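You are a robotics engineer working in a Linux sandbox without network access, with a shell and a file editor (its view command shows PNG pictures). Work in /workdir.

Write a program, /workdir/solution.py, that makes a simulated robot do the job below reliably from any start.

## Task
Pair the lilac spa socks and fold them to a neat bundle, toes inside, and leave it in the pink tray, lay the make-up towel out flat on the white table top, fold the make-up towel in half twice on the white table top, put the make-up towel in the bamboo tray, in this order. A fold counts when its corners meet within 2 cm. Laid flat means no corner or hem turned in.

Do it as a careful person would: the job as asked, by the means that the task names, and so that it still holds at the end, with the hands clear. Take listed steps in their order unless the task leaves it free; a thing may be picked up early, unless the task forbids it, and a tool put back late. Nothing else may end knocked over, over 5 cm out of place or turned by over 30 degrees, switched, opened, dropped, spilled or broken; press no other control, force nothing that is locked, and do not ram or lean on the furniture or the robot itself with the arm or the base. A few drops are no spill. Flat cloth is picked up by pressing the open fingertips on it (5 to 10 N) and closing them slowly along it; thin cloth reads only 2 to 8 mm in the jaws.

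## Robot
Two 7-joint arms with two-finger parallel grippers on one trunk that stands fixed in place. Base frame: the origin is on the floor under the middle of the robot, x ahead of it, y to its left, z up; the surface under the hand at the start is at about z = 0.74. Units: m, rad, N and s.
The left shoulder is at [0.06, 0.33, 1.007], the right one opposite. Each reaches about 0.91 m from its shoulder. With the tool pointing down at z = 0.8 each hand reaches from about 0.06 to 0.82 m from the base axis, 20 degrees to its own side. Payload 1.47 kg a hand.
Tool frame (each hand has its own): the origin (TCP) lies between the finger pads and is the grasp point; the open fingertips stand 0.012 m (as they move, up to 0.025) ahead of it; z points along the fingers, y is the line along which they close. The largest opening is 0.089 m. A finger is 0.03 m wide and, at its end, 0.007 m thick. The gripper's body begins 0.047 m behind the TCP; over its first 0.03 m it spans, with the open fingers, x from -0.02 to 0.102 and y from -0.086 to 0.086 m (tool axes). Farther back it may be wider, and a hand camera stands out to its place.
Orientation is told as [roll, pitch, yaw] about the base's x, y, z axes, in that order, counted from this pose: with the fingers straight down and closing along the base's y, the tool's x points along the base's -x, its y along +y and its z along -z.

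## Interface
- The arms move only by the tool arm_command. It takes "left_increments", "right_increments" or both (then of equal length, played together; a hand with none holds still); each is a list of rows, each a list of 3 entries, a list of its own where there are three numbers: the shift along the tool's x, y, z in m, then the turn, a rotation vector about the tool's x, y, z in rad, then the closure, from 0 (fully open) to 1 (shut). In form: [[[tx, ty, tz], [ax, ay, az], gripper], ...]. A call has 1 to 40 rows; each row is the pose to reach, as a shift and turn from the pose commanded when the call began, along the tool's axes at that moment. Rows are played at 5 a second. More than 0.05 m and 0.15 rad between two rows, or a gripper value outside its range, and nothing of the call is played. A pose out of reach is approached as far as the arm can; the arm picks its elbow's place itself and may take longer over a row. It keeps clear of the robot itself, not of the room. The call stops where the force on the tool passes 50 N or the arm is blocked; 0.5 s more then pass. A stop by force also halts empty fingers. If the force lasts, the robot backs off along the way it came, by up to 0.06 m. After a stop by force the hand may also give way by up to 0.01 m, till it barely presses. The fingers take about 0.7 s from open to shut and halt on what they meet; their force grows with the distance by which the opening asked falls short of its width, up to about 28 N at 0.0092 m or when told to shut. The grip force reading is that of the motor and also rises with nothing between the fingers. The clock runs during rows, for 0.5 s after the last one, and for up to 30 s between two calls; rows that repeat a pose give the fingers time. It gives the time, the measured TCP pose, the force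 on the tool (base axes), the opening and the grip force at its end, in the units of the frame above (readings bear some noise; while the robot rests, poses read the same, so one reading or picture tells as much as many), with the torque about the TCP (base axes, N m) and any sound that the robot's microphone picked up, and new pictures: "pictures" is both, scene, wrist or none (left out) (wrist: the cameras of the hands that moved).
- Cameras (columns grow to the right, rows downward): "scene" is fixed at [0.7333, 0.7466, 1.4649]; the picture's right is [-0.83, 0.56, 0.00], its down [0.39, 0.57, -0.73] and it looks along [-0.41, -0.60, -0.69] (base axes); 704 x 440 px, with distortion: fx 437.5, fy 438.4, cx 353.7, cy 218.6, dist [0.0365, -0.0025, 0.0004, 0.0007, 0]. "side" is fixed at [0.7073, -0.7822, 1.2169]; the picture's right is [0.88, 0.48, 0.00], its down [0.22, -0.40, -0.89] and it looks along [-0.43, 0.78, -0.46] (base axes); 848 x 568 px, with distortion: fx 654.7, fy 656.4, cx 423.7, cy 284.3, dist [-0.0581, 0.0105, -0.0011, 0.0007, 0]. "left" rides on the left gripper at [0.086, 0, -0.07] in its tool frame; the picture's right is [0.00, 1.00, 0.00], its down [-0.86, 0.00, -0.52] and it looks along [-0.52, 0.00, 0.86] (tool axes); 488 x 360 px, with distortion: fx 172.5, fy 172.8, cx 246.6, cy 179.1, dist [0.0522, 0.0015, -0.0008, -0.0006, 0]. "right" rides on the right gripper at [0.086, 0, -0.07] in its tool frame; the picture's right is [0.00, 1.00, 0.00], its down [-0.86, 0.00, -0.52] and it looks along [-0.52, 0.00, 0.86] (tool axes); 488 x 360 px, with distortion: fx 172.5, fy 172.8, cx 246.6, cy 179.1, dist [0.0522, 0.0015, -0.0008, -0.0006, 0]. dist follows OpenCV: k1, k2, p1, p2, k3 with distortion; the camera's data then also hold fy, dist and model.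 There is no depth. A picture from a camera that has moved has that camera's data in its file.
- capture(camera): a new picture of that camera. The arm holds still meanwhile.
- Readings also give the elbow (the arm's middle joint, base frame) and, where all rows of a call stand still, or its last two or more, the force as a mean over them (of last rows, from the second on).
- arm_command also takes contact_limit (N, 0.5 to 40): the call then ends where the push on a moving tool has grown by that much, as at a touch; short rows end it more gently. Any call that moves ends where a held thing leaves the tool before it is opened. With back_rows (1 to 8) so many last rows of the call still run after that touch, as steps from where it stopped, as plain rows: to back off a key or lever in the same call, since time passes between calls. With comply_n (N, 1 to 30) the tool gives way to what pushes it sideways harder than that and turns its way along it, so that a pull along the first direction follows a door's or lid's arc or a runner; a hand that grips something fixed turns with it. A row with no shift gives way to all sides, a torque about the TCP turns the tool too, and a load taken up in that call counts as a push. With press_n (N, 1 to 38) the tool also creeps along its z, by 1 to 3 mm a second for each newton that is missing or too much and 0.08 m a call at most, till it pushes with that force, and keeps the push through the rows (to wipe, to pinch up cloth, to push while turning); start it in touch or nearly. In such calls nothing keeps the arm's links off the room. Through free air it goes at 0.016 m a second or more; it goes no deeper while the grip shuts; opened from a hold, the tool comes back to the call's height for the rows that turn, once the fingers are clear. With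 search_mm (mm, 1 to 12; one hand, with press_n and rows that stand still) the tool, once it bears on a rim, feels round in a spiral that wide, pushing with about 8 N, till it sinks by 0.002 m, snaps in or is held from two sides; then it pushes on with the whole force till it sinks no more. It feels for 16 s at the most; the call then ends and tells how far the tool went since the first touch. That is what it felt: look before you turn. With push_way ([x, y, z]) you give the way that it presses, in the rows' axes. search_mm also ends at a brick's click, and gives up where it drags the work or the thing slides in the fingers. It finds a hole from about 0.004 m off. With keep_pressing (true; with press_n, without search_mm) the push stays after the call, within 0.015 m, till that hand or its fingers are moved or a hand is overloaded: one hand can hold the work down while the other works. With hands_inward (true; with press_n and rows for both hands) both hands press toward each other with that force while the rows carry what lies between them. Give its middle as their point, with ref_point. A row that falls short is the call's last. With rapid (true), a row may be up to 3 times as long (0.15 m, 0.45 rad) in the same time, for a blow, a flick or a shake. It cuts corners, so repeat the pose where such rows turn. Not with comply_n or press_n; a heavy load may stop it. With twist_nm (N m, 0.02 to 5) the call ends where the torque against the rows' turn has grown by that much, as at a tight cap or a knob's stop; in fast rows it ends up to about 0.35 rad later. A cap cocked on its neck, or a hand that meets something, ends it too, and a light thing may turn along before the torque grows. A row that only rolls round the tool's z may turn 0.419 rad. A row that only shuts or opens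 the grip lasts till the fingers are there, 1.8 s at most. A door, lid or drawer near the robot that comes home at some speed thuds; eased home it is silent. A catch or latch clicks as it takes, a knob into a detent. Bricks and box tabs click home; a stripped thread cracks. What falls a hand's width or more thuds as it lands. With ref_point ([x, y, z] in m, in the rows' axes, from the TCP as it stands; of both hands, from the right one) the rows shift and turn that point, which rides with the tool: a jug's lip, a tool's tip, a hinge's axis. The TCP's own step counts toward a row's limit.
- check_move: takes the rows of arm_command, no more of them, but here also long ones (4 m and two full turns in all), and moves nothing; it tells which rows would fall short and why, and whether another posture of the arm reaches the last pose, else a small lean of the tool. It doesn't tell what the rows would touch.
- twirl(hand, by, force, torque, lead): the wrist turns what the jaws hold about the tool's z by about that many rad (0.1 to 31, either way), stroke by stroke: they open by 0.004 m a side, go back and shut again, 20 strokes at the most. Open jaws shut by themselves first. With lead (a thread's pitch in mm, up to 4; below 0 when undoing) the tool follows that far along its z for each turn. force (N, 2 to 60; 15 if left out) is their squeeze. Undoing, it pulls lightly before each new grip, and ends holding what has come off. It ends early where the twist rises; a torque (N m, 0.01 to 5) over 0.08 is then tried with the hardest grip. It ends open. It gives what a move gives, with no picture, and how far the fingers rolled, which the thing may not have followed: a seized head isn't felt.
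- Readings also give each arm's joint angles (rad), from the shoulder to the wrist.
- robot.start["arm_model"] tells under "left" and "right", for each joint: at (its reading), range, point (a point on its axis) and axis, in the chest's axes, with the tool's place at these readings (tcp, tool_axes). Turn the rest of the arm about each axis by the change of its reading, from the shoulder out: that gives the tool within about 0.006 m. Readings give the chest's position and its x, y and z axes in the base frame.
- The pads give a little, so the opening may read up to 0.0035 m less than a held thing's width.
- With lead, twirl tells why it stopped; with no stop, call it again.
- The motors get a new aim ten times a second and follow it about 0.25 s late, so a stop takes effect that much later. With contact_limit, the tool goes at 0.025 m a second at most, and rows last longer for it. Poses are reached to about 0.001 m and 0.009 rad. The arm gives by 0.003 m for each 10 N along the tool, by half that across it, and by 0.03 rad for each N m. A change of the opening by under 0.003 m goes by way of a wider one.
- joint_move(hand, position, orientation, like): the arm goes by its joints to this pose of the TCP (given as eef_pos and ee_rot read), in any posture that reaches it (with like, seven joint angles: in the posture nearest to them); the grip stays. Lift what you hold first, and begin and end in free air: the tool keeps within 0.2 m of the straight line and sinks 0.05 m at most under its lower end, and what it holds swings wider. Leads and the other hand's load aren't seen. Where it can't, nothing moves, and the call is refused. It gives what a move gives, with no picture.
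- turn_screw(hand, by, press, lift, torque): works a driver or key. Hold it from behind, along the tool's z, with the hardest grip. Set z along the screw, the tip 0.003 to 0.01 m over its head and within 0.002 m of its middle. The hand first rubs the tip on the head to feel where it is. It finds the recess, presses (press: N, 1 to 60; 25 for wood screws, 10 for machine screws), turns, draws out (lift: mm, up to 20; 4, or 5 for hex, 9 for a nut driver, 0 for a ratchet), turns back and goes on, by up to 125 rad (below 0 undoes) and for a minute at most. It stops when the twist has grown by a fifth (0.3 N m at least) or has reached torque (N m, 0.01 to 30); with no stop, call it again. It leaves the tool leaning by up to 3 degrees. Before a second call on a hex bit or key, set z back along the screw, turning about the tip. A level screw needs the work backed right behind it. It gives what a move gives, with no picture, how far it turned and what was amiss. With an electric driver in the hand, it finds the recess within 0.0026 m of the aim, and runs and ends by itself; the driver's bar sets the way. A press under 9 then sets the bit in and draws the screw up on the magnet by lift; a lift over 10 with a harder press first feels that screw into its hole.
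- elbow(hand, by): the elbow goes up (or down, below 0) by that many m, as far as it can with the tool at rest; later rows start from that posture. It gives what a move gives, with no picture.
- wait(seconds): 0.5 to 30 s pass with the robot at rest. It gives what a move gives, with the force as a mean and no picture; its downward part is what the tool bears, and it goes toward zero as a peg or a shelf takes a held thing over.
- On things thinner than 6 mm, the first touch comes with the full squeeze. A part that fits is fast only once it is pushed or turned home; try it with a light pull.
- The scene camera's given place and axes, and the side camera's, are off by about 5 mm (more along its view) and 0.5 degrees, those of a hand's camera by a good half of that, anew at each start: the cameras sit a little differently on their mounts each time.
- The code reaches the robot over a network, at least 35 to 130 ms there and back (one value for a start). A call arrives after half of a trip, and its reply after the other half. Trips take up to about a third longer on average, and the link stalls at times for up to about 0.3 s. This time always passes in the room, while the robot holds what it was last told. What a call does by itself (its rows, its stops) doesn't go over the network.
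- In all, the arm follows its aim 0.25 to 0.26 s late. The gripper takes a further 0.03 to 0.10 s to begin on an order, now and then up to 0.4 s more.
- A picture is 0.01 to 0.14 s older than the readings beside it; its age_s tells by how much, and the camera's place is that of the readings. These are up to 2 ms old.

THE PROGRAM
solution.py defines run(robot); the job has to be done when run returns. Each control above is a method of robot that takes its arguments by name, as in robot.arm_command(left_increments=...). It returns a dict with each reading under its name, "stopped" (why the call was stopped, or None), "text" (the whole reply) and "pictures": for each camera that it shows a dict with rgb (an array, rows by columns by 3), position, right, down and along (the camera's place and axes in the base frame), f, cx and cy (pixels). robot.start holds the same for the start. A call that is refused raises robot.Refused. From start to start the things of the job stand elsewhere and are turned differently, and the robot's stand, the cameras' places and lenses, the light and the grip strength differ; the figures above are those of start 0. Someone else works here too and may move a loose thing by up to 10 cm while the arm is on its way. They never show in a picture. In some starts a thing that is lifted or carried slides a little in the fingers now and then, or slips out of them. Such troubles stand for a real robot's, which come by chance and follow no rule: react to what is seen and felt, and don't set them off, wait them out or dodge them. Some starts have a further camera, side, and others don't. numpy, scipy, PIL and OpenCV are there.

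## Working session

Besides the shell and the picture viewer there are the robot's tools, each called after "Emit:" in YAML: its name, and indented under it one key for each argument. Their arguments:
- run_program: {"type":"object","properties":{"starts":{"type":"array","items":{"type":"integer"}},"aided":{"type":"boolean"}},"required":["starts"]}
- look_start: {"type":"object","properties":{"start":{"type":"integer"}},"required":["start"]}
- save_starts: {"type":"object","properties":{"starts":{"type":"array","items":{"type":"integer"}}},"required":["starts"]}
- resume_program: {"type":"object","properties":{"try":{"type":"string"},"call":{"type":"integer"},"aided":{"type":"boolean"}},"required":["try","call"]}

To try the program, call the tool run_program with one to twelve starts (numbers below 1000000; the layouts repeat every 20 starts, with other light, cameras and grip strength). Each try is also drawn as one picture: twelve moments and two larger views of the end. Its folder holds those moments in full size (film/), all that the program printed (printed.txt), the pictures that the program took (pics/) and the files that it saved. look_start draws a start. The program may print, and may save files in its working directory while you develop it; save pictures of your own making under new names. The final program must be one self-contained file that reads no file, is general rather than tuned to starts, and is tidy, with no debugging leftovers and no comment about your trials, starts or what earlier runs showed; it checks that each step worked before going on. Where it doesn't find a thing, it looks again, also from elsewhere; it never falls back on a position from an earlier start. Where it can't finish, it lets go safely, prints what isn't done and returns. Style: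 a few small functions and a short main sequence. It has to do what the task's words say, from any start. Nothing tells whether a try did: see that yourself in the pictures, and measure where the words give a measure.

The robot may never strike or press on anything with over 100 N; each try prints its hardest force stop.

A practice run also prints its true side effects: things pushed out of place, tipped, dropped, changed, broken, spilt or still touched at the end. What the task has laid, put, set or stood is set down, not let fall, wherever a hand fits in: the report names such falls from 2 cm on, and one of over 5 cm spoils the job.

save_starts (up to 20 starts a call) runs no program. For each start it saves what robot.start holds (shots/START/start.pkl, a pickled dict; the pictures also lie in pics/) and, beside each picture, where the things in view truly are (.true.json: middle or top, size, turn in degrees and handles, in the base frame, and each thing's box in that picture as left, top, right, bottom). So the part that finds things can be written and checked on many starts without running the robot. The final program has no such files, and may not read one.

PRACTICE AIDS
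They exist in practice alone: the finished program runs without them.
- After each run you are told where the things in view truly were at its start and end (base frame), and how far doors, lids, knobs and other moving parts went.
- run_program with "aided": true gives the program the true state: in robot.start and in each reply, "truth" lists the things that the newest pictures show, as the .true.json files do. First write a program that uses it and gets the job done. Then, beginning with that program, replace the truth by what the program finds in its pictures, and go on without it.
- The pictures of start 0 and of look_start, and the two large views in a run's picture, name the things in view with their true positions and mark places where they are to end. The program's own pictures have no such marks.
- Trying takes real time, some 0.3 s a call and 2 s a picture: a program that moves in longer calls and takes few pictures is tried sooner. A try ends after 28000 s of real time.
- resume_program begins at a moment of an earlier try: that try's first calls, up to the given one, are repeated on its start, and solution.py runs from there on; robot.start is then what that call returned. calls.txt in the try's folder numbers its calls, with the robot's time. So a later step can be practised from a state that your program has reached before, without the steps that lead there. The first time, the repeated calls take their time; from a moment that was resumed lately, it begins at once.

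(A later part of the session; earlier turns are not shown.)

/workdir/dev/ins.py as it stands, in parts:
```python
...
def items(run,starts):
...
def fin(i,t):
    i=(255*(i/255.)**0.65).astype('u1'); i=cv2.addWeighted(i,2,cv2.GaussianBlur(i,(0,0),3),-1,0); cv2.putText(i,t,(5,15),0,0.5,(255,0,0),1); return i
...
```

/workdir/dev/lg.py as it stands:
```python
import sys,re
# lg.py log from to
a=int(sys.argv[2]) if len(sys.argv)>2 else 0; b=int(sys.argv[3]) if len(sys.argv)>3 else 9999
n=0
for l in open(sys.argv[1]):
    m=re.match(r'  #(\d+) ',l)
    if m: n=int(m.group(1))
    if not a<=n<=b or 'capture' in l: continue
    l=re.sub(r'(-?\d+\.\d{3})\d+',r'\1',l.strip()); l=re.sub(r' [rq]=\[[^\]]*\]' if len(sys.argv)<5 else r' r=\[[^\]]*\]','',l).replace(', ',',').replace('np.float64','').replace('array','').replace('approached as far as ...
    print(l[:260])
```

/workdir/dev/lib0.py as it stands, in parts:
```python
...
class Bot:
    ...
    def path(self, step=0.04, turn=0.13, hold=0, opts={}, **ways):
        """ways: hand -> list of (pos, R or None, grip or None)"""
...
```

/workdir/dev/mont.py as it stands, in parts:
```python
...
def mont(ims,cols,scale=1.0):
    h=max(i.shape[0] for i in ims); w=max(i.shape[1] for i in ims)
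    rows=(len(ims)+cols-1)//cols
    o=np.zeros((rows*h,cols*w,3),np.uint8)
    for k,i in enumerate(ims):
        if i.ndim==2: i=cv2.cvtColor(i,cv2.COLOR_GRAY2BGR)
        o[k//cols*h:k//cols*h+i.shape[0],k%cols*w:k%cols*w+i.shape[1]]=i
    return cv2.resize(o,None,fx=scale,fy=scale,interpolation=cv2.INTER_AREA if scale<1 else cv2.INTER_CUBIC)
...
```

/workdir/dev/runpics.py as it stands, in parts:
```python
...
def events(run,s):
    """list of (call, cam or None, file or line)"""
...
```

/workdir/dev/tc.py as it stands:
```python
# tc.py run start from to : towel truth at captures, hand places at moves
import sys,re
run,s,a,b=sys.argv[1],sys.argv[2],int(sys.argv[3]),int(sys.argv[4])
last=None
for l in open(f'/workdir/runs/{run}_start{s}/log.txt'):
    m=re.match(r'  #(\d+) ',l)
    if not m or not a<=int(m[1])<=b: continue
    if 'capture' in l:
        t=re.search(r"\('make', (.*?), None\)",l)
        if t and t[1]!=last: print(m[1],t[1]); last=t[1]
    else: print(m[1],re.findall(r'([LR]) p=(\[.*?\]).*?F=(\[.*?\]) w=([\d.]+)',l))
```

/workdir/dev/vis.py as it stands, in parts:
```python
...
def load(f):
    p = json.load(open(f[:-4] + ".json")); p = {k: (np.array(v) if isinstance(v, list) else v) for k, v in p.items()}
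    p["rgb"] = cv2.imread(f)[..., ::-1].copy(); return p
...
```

View /workdir/dev/a.png

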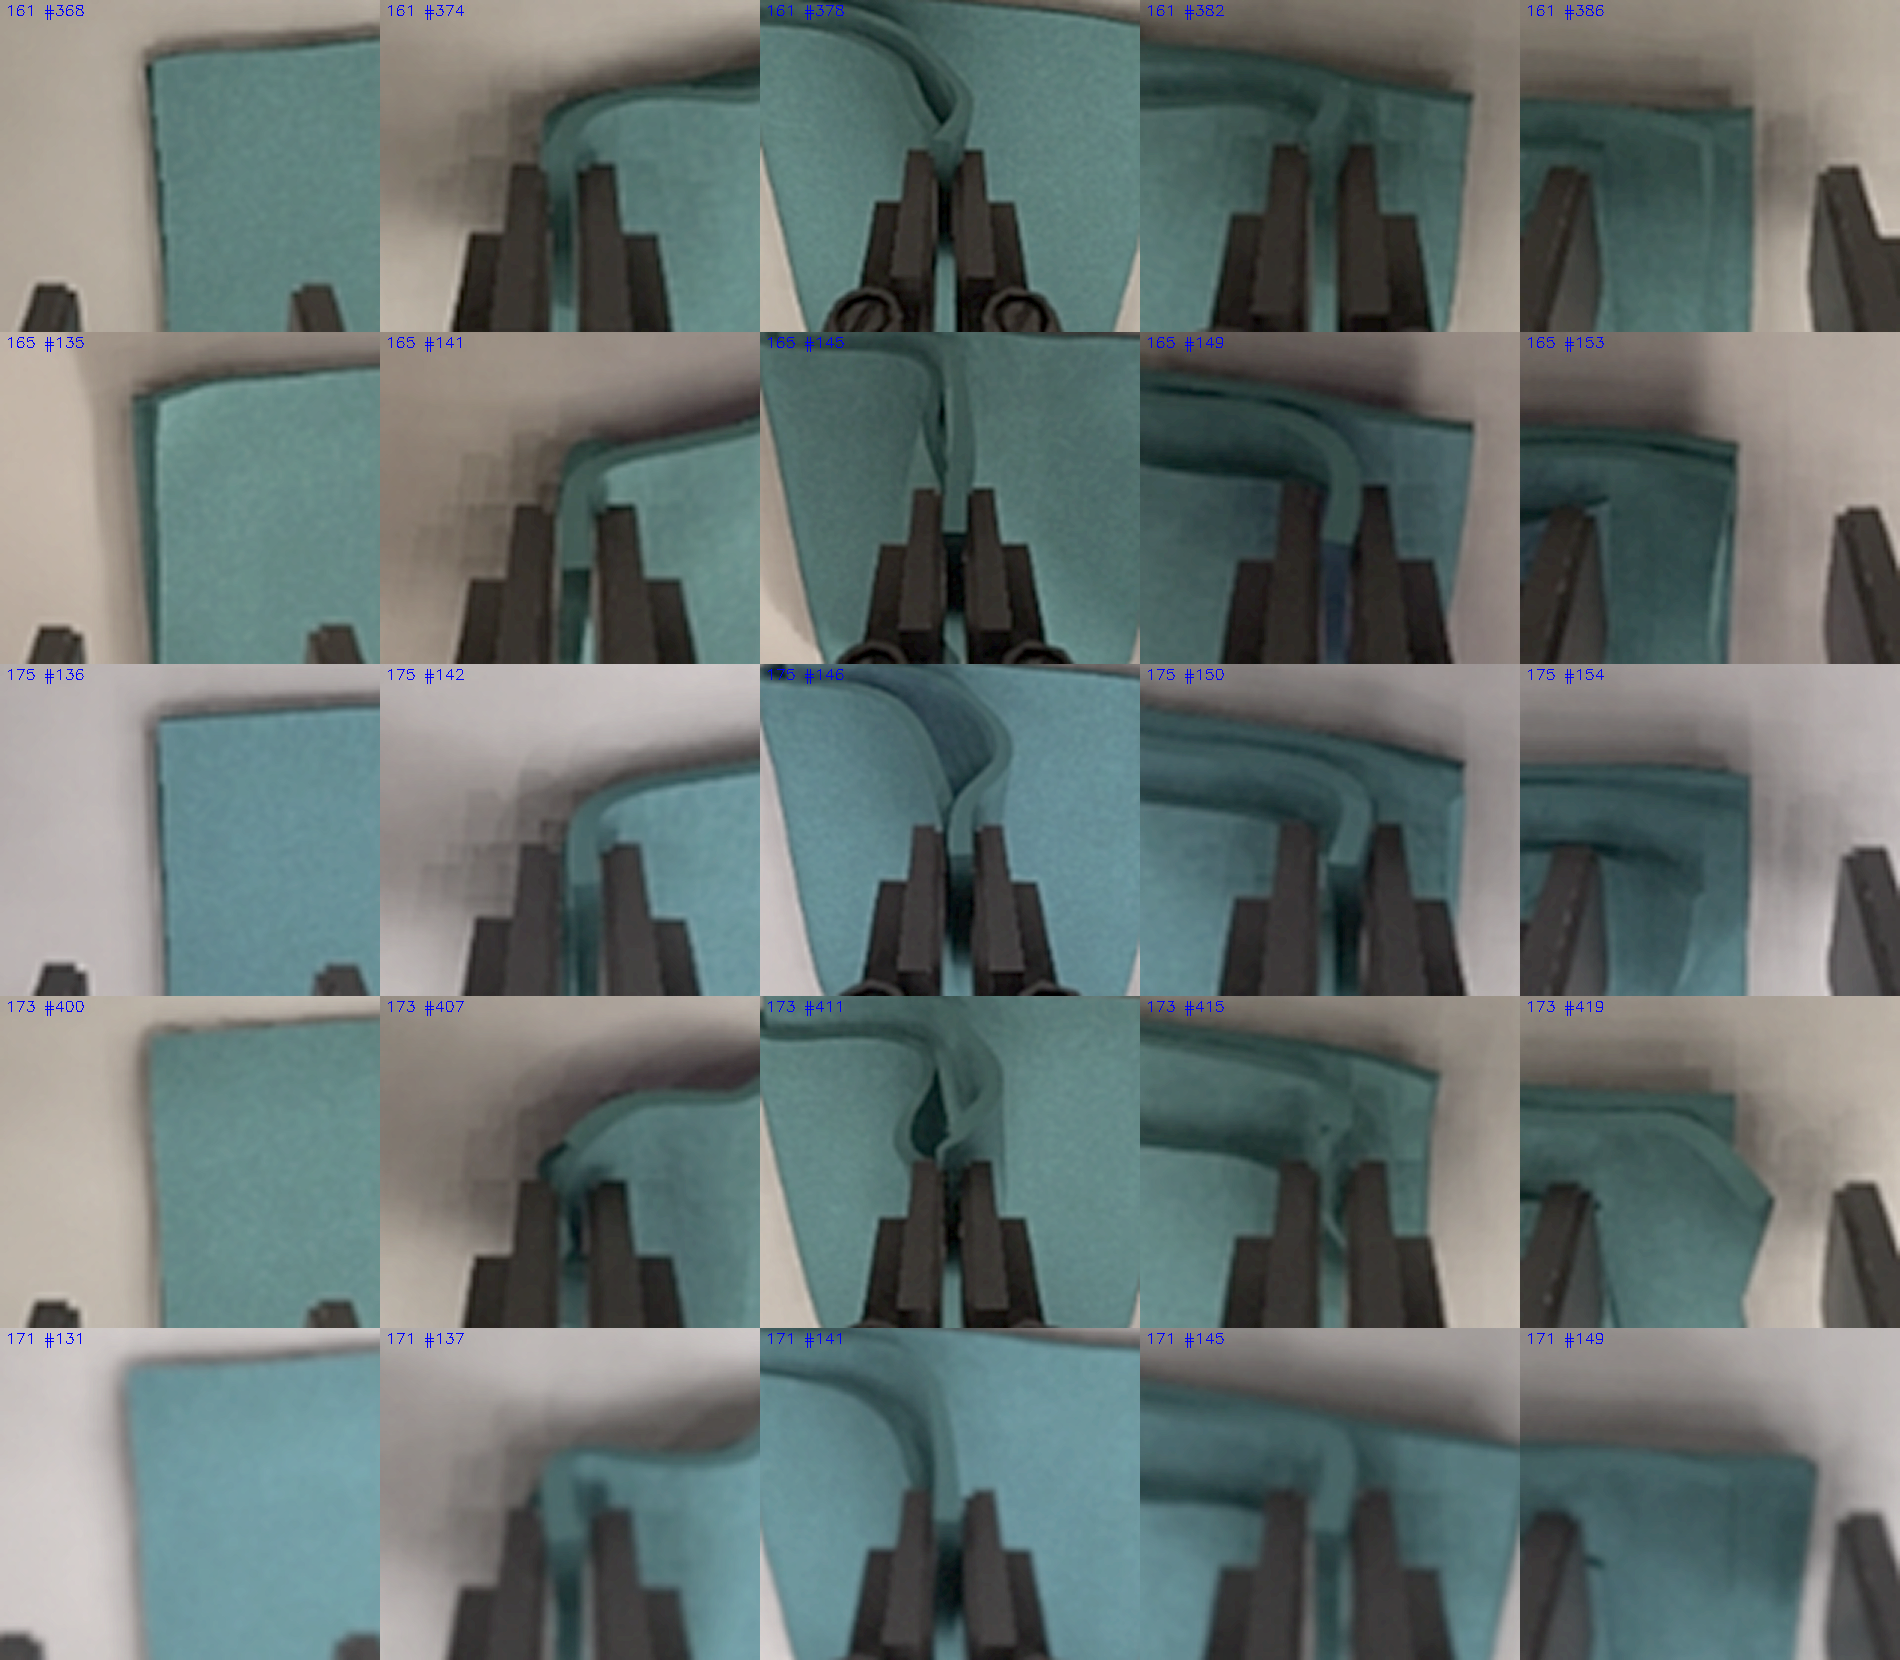

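```bash
cd /workdir && cat > dev/z3.py <<'E'
# z3.py run cols k starts : k-th right-hand picture of each fold 2, with pinch readings
import sys,re; sys.path.insert(0,'/workdir/dev')
from ins import *
run=sys.argv[1]; ims=[]; K=[int(k) for k in sys.argv[3].split(',')]
for s in sys.argv[4:]:
    R=None; out=[]
    for m,c,l in events(run,s):
        if not c and l.startswith('FOLD'): R=[]; out.append((l[5:].strip(),R))
        if c=='right' and R is not None: R.append((m,l))
    L=open(f'/workdir/runs/{run}_start{s}/log.txt').read().split('\nFOLD')[1:]
    for (v,R),txt in zip(out,L):
        if len(R)<=max(K): continue
        th=re.findall(r'THICK (\S+)',txt)[:2]; pr=[l for l in txt.split('\n') if 'press_n' in l][:3]
        print(s,R[1][0],v,th,[re.findall(r'R p=\[.*?, .*?, (.*?)\].*?F=(\[.*?\]) w=([\d.]+)',l) for l in pr[:2]])
        for k in K:
            m,f=R[k]; p=load(f); im=np.ascontiguousarray(p['rgb'][...,::-1])
            i=cv2.resize(cv2.getRectSubPix(im,(150,75),{0:(246,165),1:(280,185),2:(246,185),3:(220,185),4:(236,190)}[k]),(450,225),interpolation=cv2.INTER_CUBIC)
            ims.append(fin(i,f"{s} #{m} {v}"))
cv2.imwrite('/workdir/dev/a.png',mont(ims,int(sys.argv[2])))
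E
python dev/z3.py 018 4 1,4 161 168 170 171 173 175 176 178 179
```

```text
161 138 (0.034, 0.015) ['0.0073', '0.0088'] [[('0.7702', '[-0.3, -0.4, 4.2]', '0.0464')], [('0.7706', '[1.6, 1.5, 4.0]', '0.0074')]]
161 374 (0.026, 0.015) ['0.0073', '0.0073'] [[('0.7697', '[-0.4, 0.1, 4.5]', '0.0383')], [('0.7723', '[0.3, 1.3, 7.0]', '0.0076')]]
168 173 (0.026, 0.015) ['0.007', '0.0073'] [[('0.7697', '[0.6, -0.5, 5.0]', '0.038')], [('0.769', '[1.5, 0.3, 5.7]', '0.0072')]]
168 452 (0.042, 0.015) ['0.0064', '0.007'] [[('0.7675', '[-0.6, 0.0, 5.5]', '0.054')], [('0.7672', '[0.1, -0.4, 6.4]', '0.054')]]
170 138 (0.042, 0.015) ['0.0069', '0.0074'] [[('0.7676', '[-0.6, -0.7, 3.6]', '0.0545')], [('0.7715', '[2.1, 1.4, 5.9]', '0.0067')]]
170 392 (0.034, 0.012) ['0.007', '0.0092'] [[('0.7706', '[0.5, -0.9, 5.0]', '0.0461')], [('0.7753', '[1.3, 0.4, 7.4]', '0.0061')]]
171 137 (0.034, 0.012) ['0.0072', '0.0073'] [[('0.7687', '[0.1, -0.4, 5.7]', '0.0464')], [('0.7708', '[1.6, 1.6, 5.5]', '0.0068')]]
171 415 (0.034, 0.015) ['0.0072', '0.0068'] [[('0.7682', '[-0.9, -0.8, 5.5]', '0.0468')], [('0.769', '[1.8, 0.1, 3.2]', '0.0068')]]
173 130 (0.034, 0.015) ['0.007', '0.0075'] [[('0.7689', '[0.0, -0.3, 3.8]', '0.0467')], [('0.7698', '[1.3, 1.6, 3.8]', '0.0122')]]
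173 407 (0.026, 0.015) ['0.0067', '0.0069'] [[('0.7703', '[-0.5, -0.8, 2.7]', '0.0383')], [('0.7693', '[-0.1, 0.6, 6.0]', '0.0383')]]
175 142 (0.026, 0.015) ['0.0074', '0.0069'] [[('0.7693', '[0.2, 0.3, 4.9]', '0.0383')], [('0.7686', '[0.9, 0.2, 4.6]', '0.0066')]]
175 370 (0.042, 0.015) ['0.0069', '0.0069'] [[('0.7678', '[-0.1, -0.4, 3.6]', '0.0539')], [('0.7671', '[-0.4, 0.6, 5.2]', '0.0544')]]
176 120 (0.042, 0.015) ['0.0068', '0.0067'] [[('0.7669', '[-1.7, -1.2, 4.2]', '0.0548')], [('0.7692', '[1.3, 0.2, 3.6]', '0.0116')]]
178 152 (0.034, 0.012) ['0.007', '0.0069'] [[('0.7684', '[-1.1, -0.5, 6.1]', '0.047')], [('0.7683', '[-1.0, -0.5, 5.5]', '0.047')]]
178 412 (0.034, 0.015) ['0.0072', '0.0075'] [[('0.7689', '[0.3, 0.6, 4.4]', '0.0463')], [('0.7754', '[-0.2, 0.4, 10.3]', '0.0049')]]
179 225 (0.034, 0.012) ['0.0069', '0.007'] [[('0.7684', '[1.0, -0.3, 5.4]', '0.0464')], [('0.7698', '[0.9, 1.5, 3.5]', '0.0063')]]
```

View /workdir/dev/a.png

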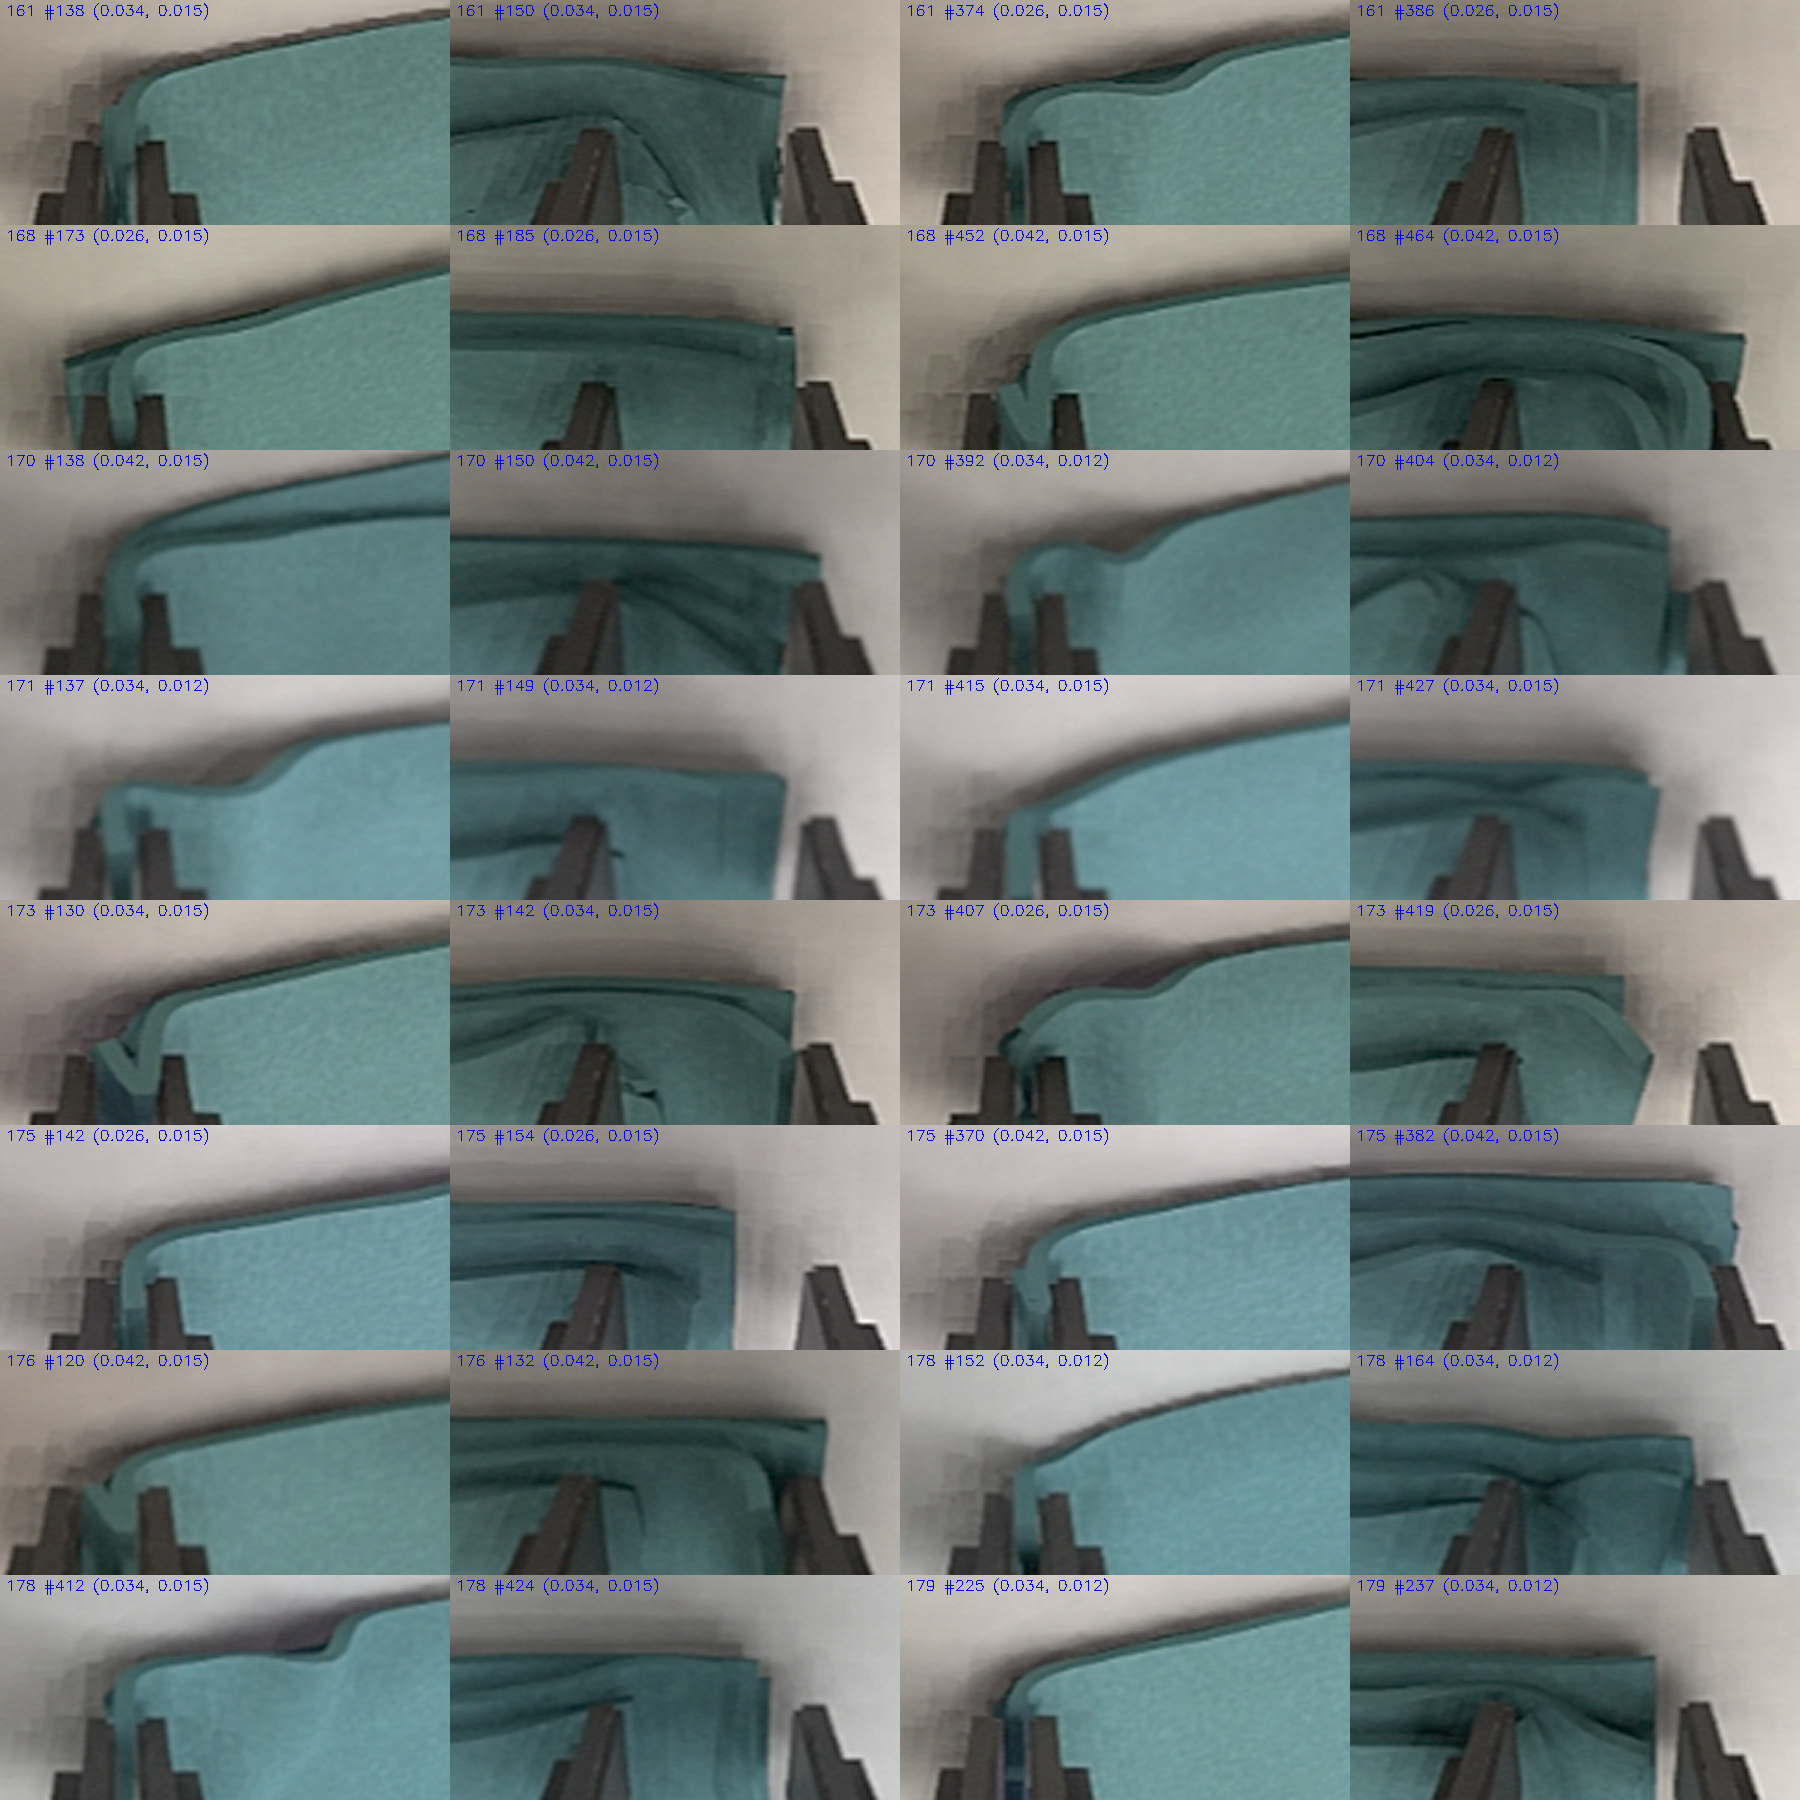

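```bash
cd /workdir && cat > dev/z4.py <<'E'
# z4.py run cols k starts : k-th left-hand pictures of each fold 2
import sys,re; sys.path.insert(0,'/workdir/dev')
from ins import *
run=sys.argv[1]; ims=[]; K=[int(k) for k in sys.argv[3].split(',')]
for s in sys.argv[4:]:
    R=None; out=[]
    for m,c,l in events(run,s):
        if not c and l.startswith('FOLD'): R=[]; out.append((l[5:].strip(),R))
        if c=='left' and R is not None: R.append((m,l))
    for (v,R) in out:
        R=R[2:]
        if len(R)<=max(K): continue
        for k in K:
            m,f=R[k]; p=load(f); im=np.ascontiguousarray(p['rgb'][...,::-1])
            i=cv2.resize(cv2.getRectSubPix(im,(150,90),{0:(246,150),1:(226,185),2:(246,185),3:(260,185),4:(256,185)}[k]),(400,240),interpolation=cv2.INTER_CUBIC)
            ims.append(fin(i,f"{s} #{m} {v}"))
cv2.imwrite('/workdir/dev/a.png',mont(ims,int(sys.argv[2])))
E
python dev/z4.py 018 4 0,1,3,4 161 165 175 171; python dev/lg.py runs/018_start175/log.txt 134 160 | cut -c1-200;  python dev/tc.py 018 175 134 165 | grep -v "'L'"
```

```text
#134 [268.6|4] arm 13  L p=[0.681,0.065,0.878] F=[0.5,-0.5,0.4] w=0.037 g=0.0 R p=[0.679,-0.108,0.880] F=[1.0,-0.7,0.7] w=0.038 g=0.1
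UNMOVED left 0.001
UNMOVED right 0.001
#137 [271.0|4] arm 5  L p=[0.684,0.074,0.776] F=[-0.3,-0.6,0.0] w=0.037 g=0.0 R p=[0.680,-0.112,0.774] F=[-0.3,0.0,0.8] w=0.038 g=0.0
#138 [272.4|7] arm 4 {'press_n': 6} L p=[0.684,0.074,0.769] F=[-0.8,0.7,5.0] w=0.037 g=1.5 R p=[0.681,-0.112,0.769] F=[0.2,0.3,4.9] w=0.038 g=0.1
THICK 0.007 0.007 [-0. -0.]
THICK 0.006 0.007 [-0. -0.]
#139 [274.8|18] arm 9 {'press_n': 6} L p=[0.671,0.076,0.774] F=[2.1,0.9,7.9] w=0.005 g=19.9 R p=[0.668,-0.112,0.768] F=[0.9,0.2,4.6] w=0.006 g=6.7
#140 [276.4|10] arm 2  L p=[0.670,0.075,0.780] F=[-0.5,-0.6,-0.1] w=0.004 g=27.8 R p=[0.665,-0.113,0.777] F=[0.8,-0.8,0.2] w=0.005 g=6.1
#144 [279.8|21] arm 12  L p=[0.460,0.072,0.845] F=[-0.1,-0.3,0.2] w=0.003 g=27.5 R p=[0.454,-0.105,0.848] F=[0.0,0.3,-0.9] w=0.005 g=6.2
#148 [281.8|12] arm 5  L p=[0.411,0.072,0.783] F=[1.2,0.3,2.1] w=0.003 g=27.4 R p=[0.403,-0.104,0.781] F=[0.3,-1.0,0.7] w=0.006 g=6.7
#152 [284.2|14] arm 5  L p=[0.405,0.073,0.779] F=[-0.4,-0.1,1.2] w=0.040 g=0.4 R p=[0.394,-0.107,0.780] F=[1.0,-0.4,1.5] w=0.040 g=0.6
#156 [286.0|10] arm 4  L p=[0.363,0.073,0.779] F=[0.6,1.0,2.9] w=0.040 g=0.7 R p=[0.352,-0.106,0.779] F=[0.0,0.0,2.5] w=0.040 g=0.6
#160 [288.1|6] arm 5  L p=[0.357,0.074,0.883] F=[-0.5,0.2,-0.6] w=0.039 g=0.1 R p=[0.346,-0.105,0.885] F=[0.3,-0.3,0.7] w=0.040 g=0.1
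135 [0.537, -0.02, 0.746], [[0.396, 0.101, 0.752], [0.386, -0.125, 0.756], [0.683, -0.131, 0.749], [0.684, 0.096, 0.755]], 0.757
141 [0.536, -0.02, 0.747], [[0.395, 0.1, 0.753], [0.39, -0.128, 0.756], [0.663, -0.132, 0.769], [0.666, 0.097, 0.76]], 0.771
145 [0.473, -0.02, 0.762], [[0.395, 0.1, 0.752], [0.389, -0.127, 0.756], [0.54, -0.127, 0.761], [0.537, 0.093, 0.743]], 0.84
149 [0.463, -0.019, 0.751], [[0.392, 0.099, 0.747], [0.391, -0.127, 0.757], [0.536, -0.128, 0.748], [0.536, 0.094, 0.743]], 0.774
153 [0.464, -0.021, 0.751], [[0.395, 0.099, 0.749], [0.389, -0.13, 0.749], [0.537, -0.129, 0.748], [0.538, 0.092, 0.743]], 0.768
154 [0.464, -0.021, 0.751], [[0.395, 0.1, 0.749], [0.389, -0.13, 0.749], [0.537, -0.129, 0.748], [0.538, 0.092, 0.743]], 0.768
157 [0.423, -0.02, 0.751], [[0.353, 0.099, 0.749], [0.348, -0.129, 0.749], [0.496, -0.129, 0.748], [0.497, 0.092, 0.743]], 0.768
163 [0.422, -0.02, 0.751], [[0.347, -0.129, 0.751], [0.495, -0.129, 0.747], [0.496, 0.092, 0.743], [0.353, 0.099, 0.75]], 0.768
```

View /workdir/dev/a.png

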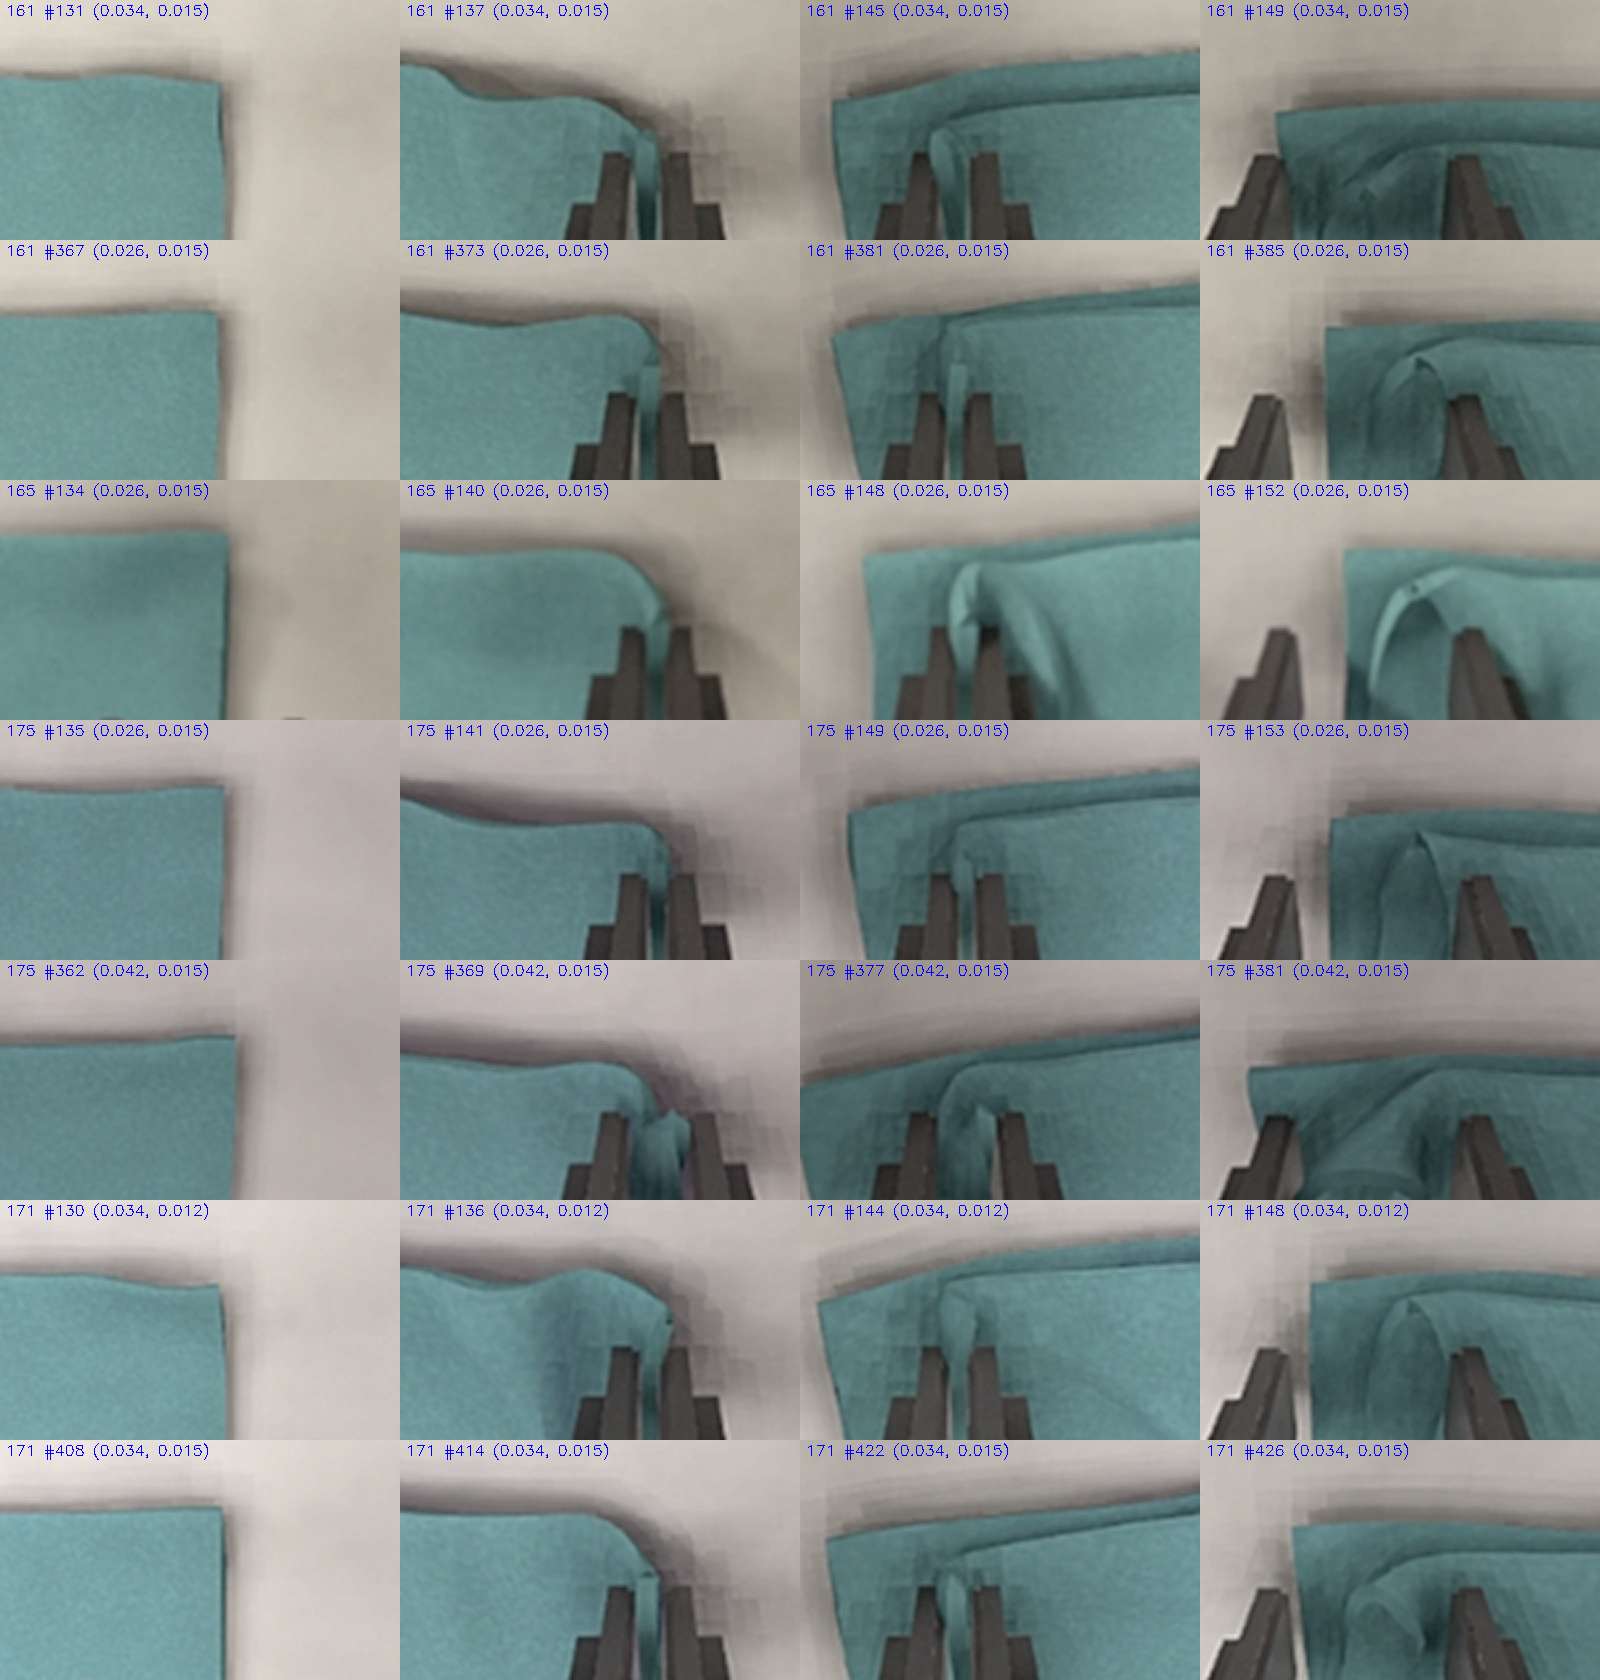

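```bash
cd /workdir; grep -n -A9 "^def drape" old/src7/f_cloth.py; grep -n "drape(" old/src7/*.py old/src6/*.py; for s in 164 167; do awk '/^FOLD/{f=1} f&&/^THICK/{print; n++} n==2{exit}' runs/018_start$s/log.txt; done; ls shots | tr '\n' ' '; ls shots/160 shots/160/pics; python - <<'E'
import json,glob
d=json.load(open(glob.glob('/workdir/shots/160/pics/*scene*.true.json')[0]))
print(json.dumps(d)[:1800])
E
```

```text
168:def drape(arms, ends, trailing, hang, under=0.0, run_up=0.08, lean=0.3):
169-    """Lays cloth that hangs so far from the hands, by drawing it to their end points while it trails behind."""
170-    arms.move({hand: [Pose(at(end + (hang + run_up) * trailing, hang + 0.084 - 0.3 * run_up), None, lean * trailing),
171-                      Pose(), Pose()] for hand, end in ends.items()}, 0.17)
172-    shots(arms, [])
173-    arms.move({hand: [Pose(at(end + (hang - 0.03) * trailing, hang - 0.03), None, lean * trailing),
174-                      Pose(at(end + 0.03 * trailing, under + 0.025), None, 0.67 * lean * trailing),
175-                      Pose(at(end, under + 0.01))] for hand, end in ends.items()}, 0.14)
176-    shots(arms, [])
177-
old/src7/f_cloth.py:168:def drape(arms, ends, trailing, hang, under=0.0, run_up=0.08, lean=0.3):
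old/src7/g_socks.py:19:    drape(arms, {hand: room + 0.155 * onward}, -onward, 0.32)
old/src7/g_socks.py:64:        drape(arms, ends, -target.hollow, SOCK_DROP, 0.003 * (target is other))
old/src7/h_towel.py:45:    drape(arms, {hand: room + offset - (hang - TOWEL[1] / 2) * trailing for hand, offset in offsets.items()},
old/src7/h_towel.py:53:    drape(arms, {hand: room + offset - 0.1 * X for hand, offset in offsets.items()}, X, 0.25)
old/src7/h_towel.py:126:    drape(arms, {hand: point + 0.095 * onward for hand, point in points.items()}, -onward, hang, 0.004 * halved, 0.1, 0.5)
old/src6/f_cloth.py:160:def drape(arms, ends, trailing, hang, under=0.0, run_up=0.08, lean=0.3):
old/src6/g_socks.py:19:    drape(arms, {hand: room + 0.155 * onward}, -onward, 0.32)
old/src6/g_socks.py:64:        drape(arms, ends, -target.hollow, SOCK_DROP, 0.003 * (target is other))
old/src6/h_towel.py:45:    drape(arms, {hand: room + offset - (hang - TOWEL[1] / 2) * trailing for hand, offset in offsets.items()},
old/src6/h_towel.py:53:    drape(arms, {hand: room + offset - 0.1 * X for hand, offset in offsets.items()}, X, 0.25)
old/src6/h_towel.py:104:    drape(arms, {hand: point + 0.45 * hang * onward for hand, point in points.items()}, -onward, hang, thick, 0.1, 0.5)
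THICK 0.0069 0.007 [-0. -0.]
THICK 0.0089 0.007 [-0. -0.]
THICK 0.0068 0.007 [-0. -0.]
THICK 0.0081 0.007 [-0. -0.]
0 1 10 11 12 13 14 15 16 160 161 162 163 164 165 166 167 168 169 17 170 171 172 173 174 175 176 177 178 179 18 19 2 3 4 5 6 7 8 9 shots/160:
pics
start.pkl

shots/160/pics:
000_left.json
000_left.png
000_left.true.json
000_right.json
000_right.png
000_right.true.json
000_scene.json
000_scene.png
000_scene.true.json
000_side.json
000_side.png
000_side.true.json
{"time_s": 0.0, "things": [{"name": "pink tray", "top": [0.316, 0.382, 0.746], "size": [0.201, 0.181], "yaw": -83.0}, {"name": "lilac spa sock", "centre": [0.583, -0.013, 0.743], "corners": [[0.473, -0.167, 0.746], [0.533, -0.179, 0.745], [0.64, 0.181, 0.742], [0.56, 0.167, 0.745]], "top_z": 0.75, "box": [197, 200, 300, 343]}, {"name": "lilac spa sock", "centre": [0.325, 0.016, 0.743], "corners": [[0.261, 0.208, 0.742], [0.382, -0.148, 0.745], [0.442, -0.133, 0.746], [0.341, 0.197, 0.745]], "top_z": 0.75, "box": [258, 185, 412, 259]}, {"name": "make-up towel", "centre": [0.328, -0.29, 0.761], "corners": [[0.19, -0.246, 0.743], [0.366, -0.405, 0.768], [0.416, -0.3, 0.748], [0.297, -0.163, 0.752]], "top_z": 0.804, "box": [218, 119, 307, 178]}, {"name": "white table top", "top": [0.584, -0.1, 0.74], "size": [1.33, 0.79], "yaw": -90.0}, {"name": "bamboo tray", "top": [0.569, 0.375, 0.746], "size": [0.291, 0.211], "yaw": -90.0}, {"name": "green t-shirt", "centre": [0.712, -0.54, 0.785], "corners": [[0.621, -0.43, 0.764], [0.631, -0.666, 0.75], [0.774, -0.647, 0.765], [0.763, -0.429, 0.831]], "top_z": 0.876, "box": [24, 127, 128, 201]}, {"name": "pink tray", "centre": [0.316, 0.382, 0.757], "size": [0.215, 0.195, 0.035], "yaw": -83.0, "tilt": 0, "foot_top_z": [0.74, 0.775], "box": [391, 243, 533, 373]}, {"name":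 "bamboo tray", "centre": [0.569, 0.375, 0.757], "size": [0.305, 0.225, 0.035], "yaw": -90.0, "tilt": 0, "foot_top_z": [0.74, 0.775], "box": [268, 293, 479, 443]}, {"name": "folded blue t-shirt", "centre": [0.388, -0.584, 0.769], "size": [0.286, 0.372, 0.02], "yaw": -89.0, "tilt": 0, "foot_top_z": [0.76, 0.779], "box": [107, 60, 254, 149]}, {"name": "folded grey t-shirt", "centre": [0.405, -0.579, 0.749], "size": [0.286, 0.372, 0.02], "yaw": -91.0, "tilt": 0, "foot_top
```

```bash
cd /workdir && python - <<'E'
import json,glob,numpy as np
for s in range(160,180):
    T={}
    for f in glob.glob(f'/workdir/shots/{s}/pics/*.true.json'):
        for t in json.load(open(f))['things']:
            if 'centre' in t: T[t['name']]=t
    out=[]
    for n,t in T.items():
        if 'sock' in n or 'towel' in n: continue
        if 'corners' in t: P=np.array(t['corners'])[:,:2]
        else:
            a=np.radians(t['yaw']); R=np.array([[np.cos(a),-np.sin(a)],[np.sin(a),np.cos(a)]])
            P=np.array(t['centre'][:2])+(np.array([(1,1),(-1,1),(-1,-1),(1,-1)])*np.array(t['size'][:2])/2)@R.T
        Q=np.vstack([np.linspace(a,b,50) for a,b in zip(P,np.roll(P,1,0))]); Q=Q[(Q[:,0]>0.37)&(Q[:,0]<0.71)]
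        if not len(Q): continue
        y=Q[:,1].min() if t['centre'][1]>0 else Q[:,1].max()
        if abs(y)<0.5: out.append(f"{n.replace(' t-shirt','').replace('folded ','')[:6]} {y:.2f}")
    print(s,out)
E
```

```text
160 ['green -0.43', 'pink t 0.28', 'bamboo 0.22', 'blue -0.44', 'grey -0.44']
161 ['pink t 0.27']
162 ['pink t 0.27']
163 ['green -0.43', 'pink t 0.27', 'bamboo 0.22', 'blue -0.44', 'grey -0.43']
164 ['pink t 0.28', 'bamboo 0.27']
165 ['pink t 0.18', 'bamboo 0.17']
166 ['green -0.43', 'pink t 0.26', 'blue -0.44', 'grey -0.44']
167 ['pink t 0.28']
168 ['pink t 0.26', 'blue -0.39']
169 ['pink t 0.30', 'bamboo 0.27']
170 ['bamboo 0.32', 'pink t 0.33']
171 ['pink t 0.31']
172 ['pink t 0.30', 'bamboo 0.28', 'blue -0.39', 'grey -0.38']
173 ['pink t 0.31', 'blue -0.39', 'grey -0.38']
174 ['pink t 0.34', 'bamboo 0.49']
175 ['pink t 0.20']
176 ['pink t 0.27', 'bamboo 0.22']
177 ['pink t 0.30']
178 ['bamboo 0.23', 'pink t 0.27', 'blue -0.44']
179 ['pink t 0.19', 'blue -0.49', 'grey -0.48']
```

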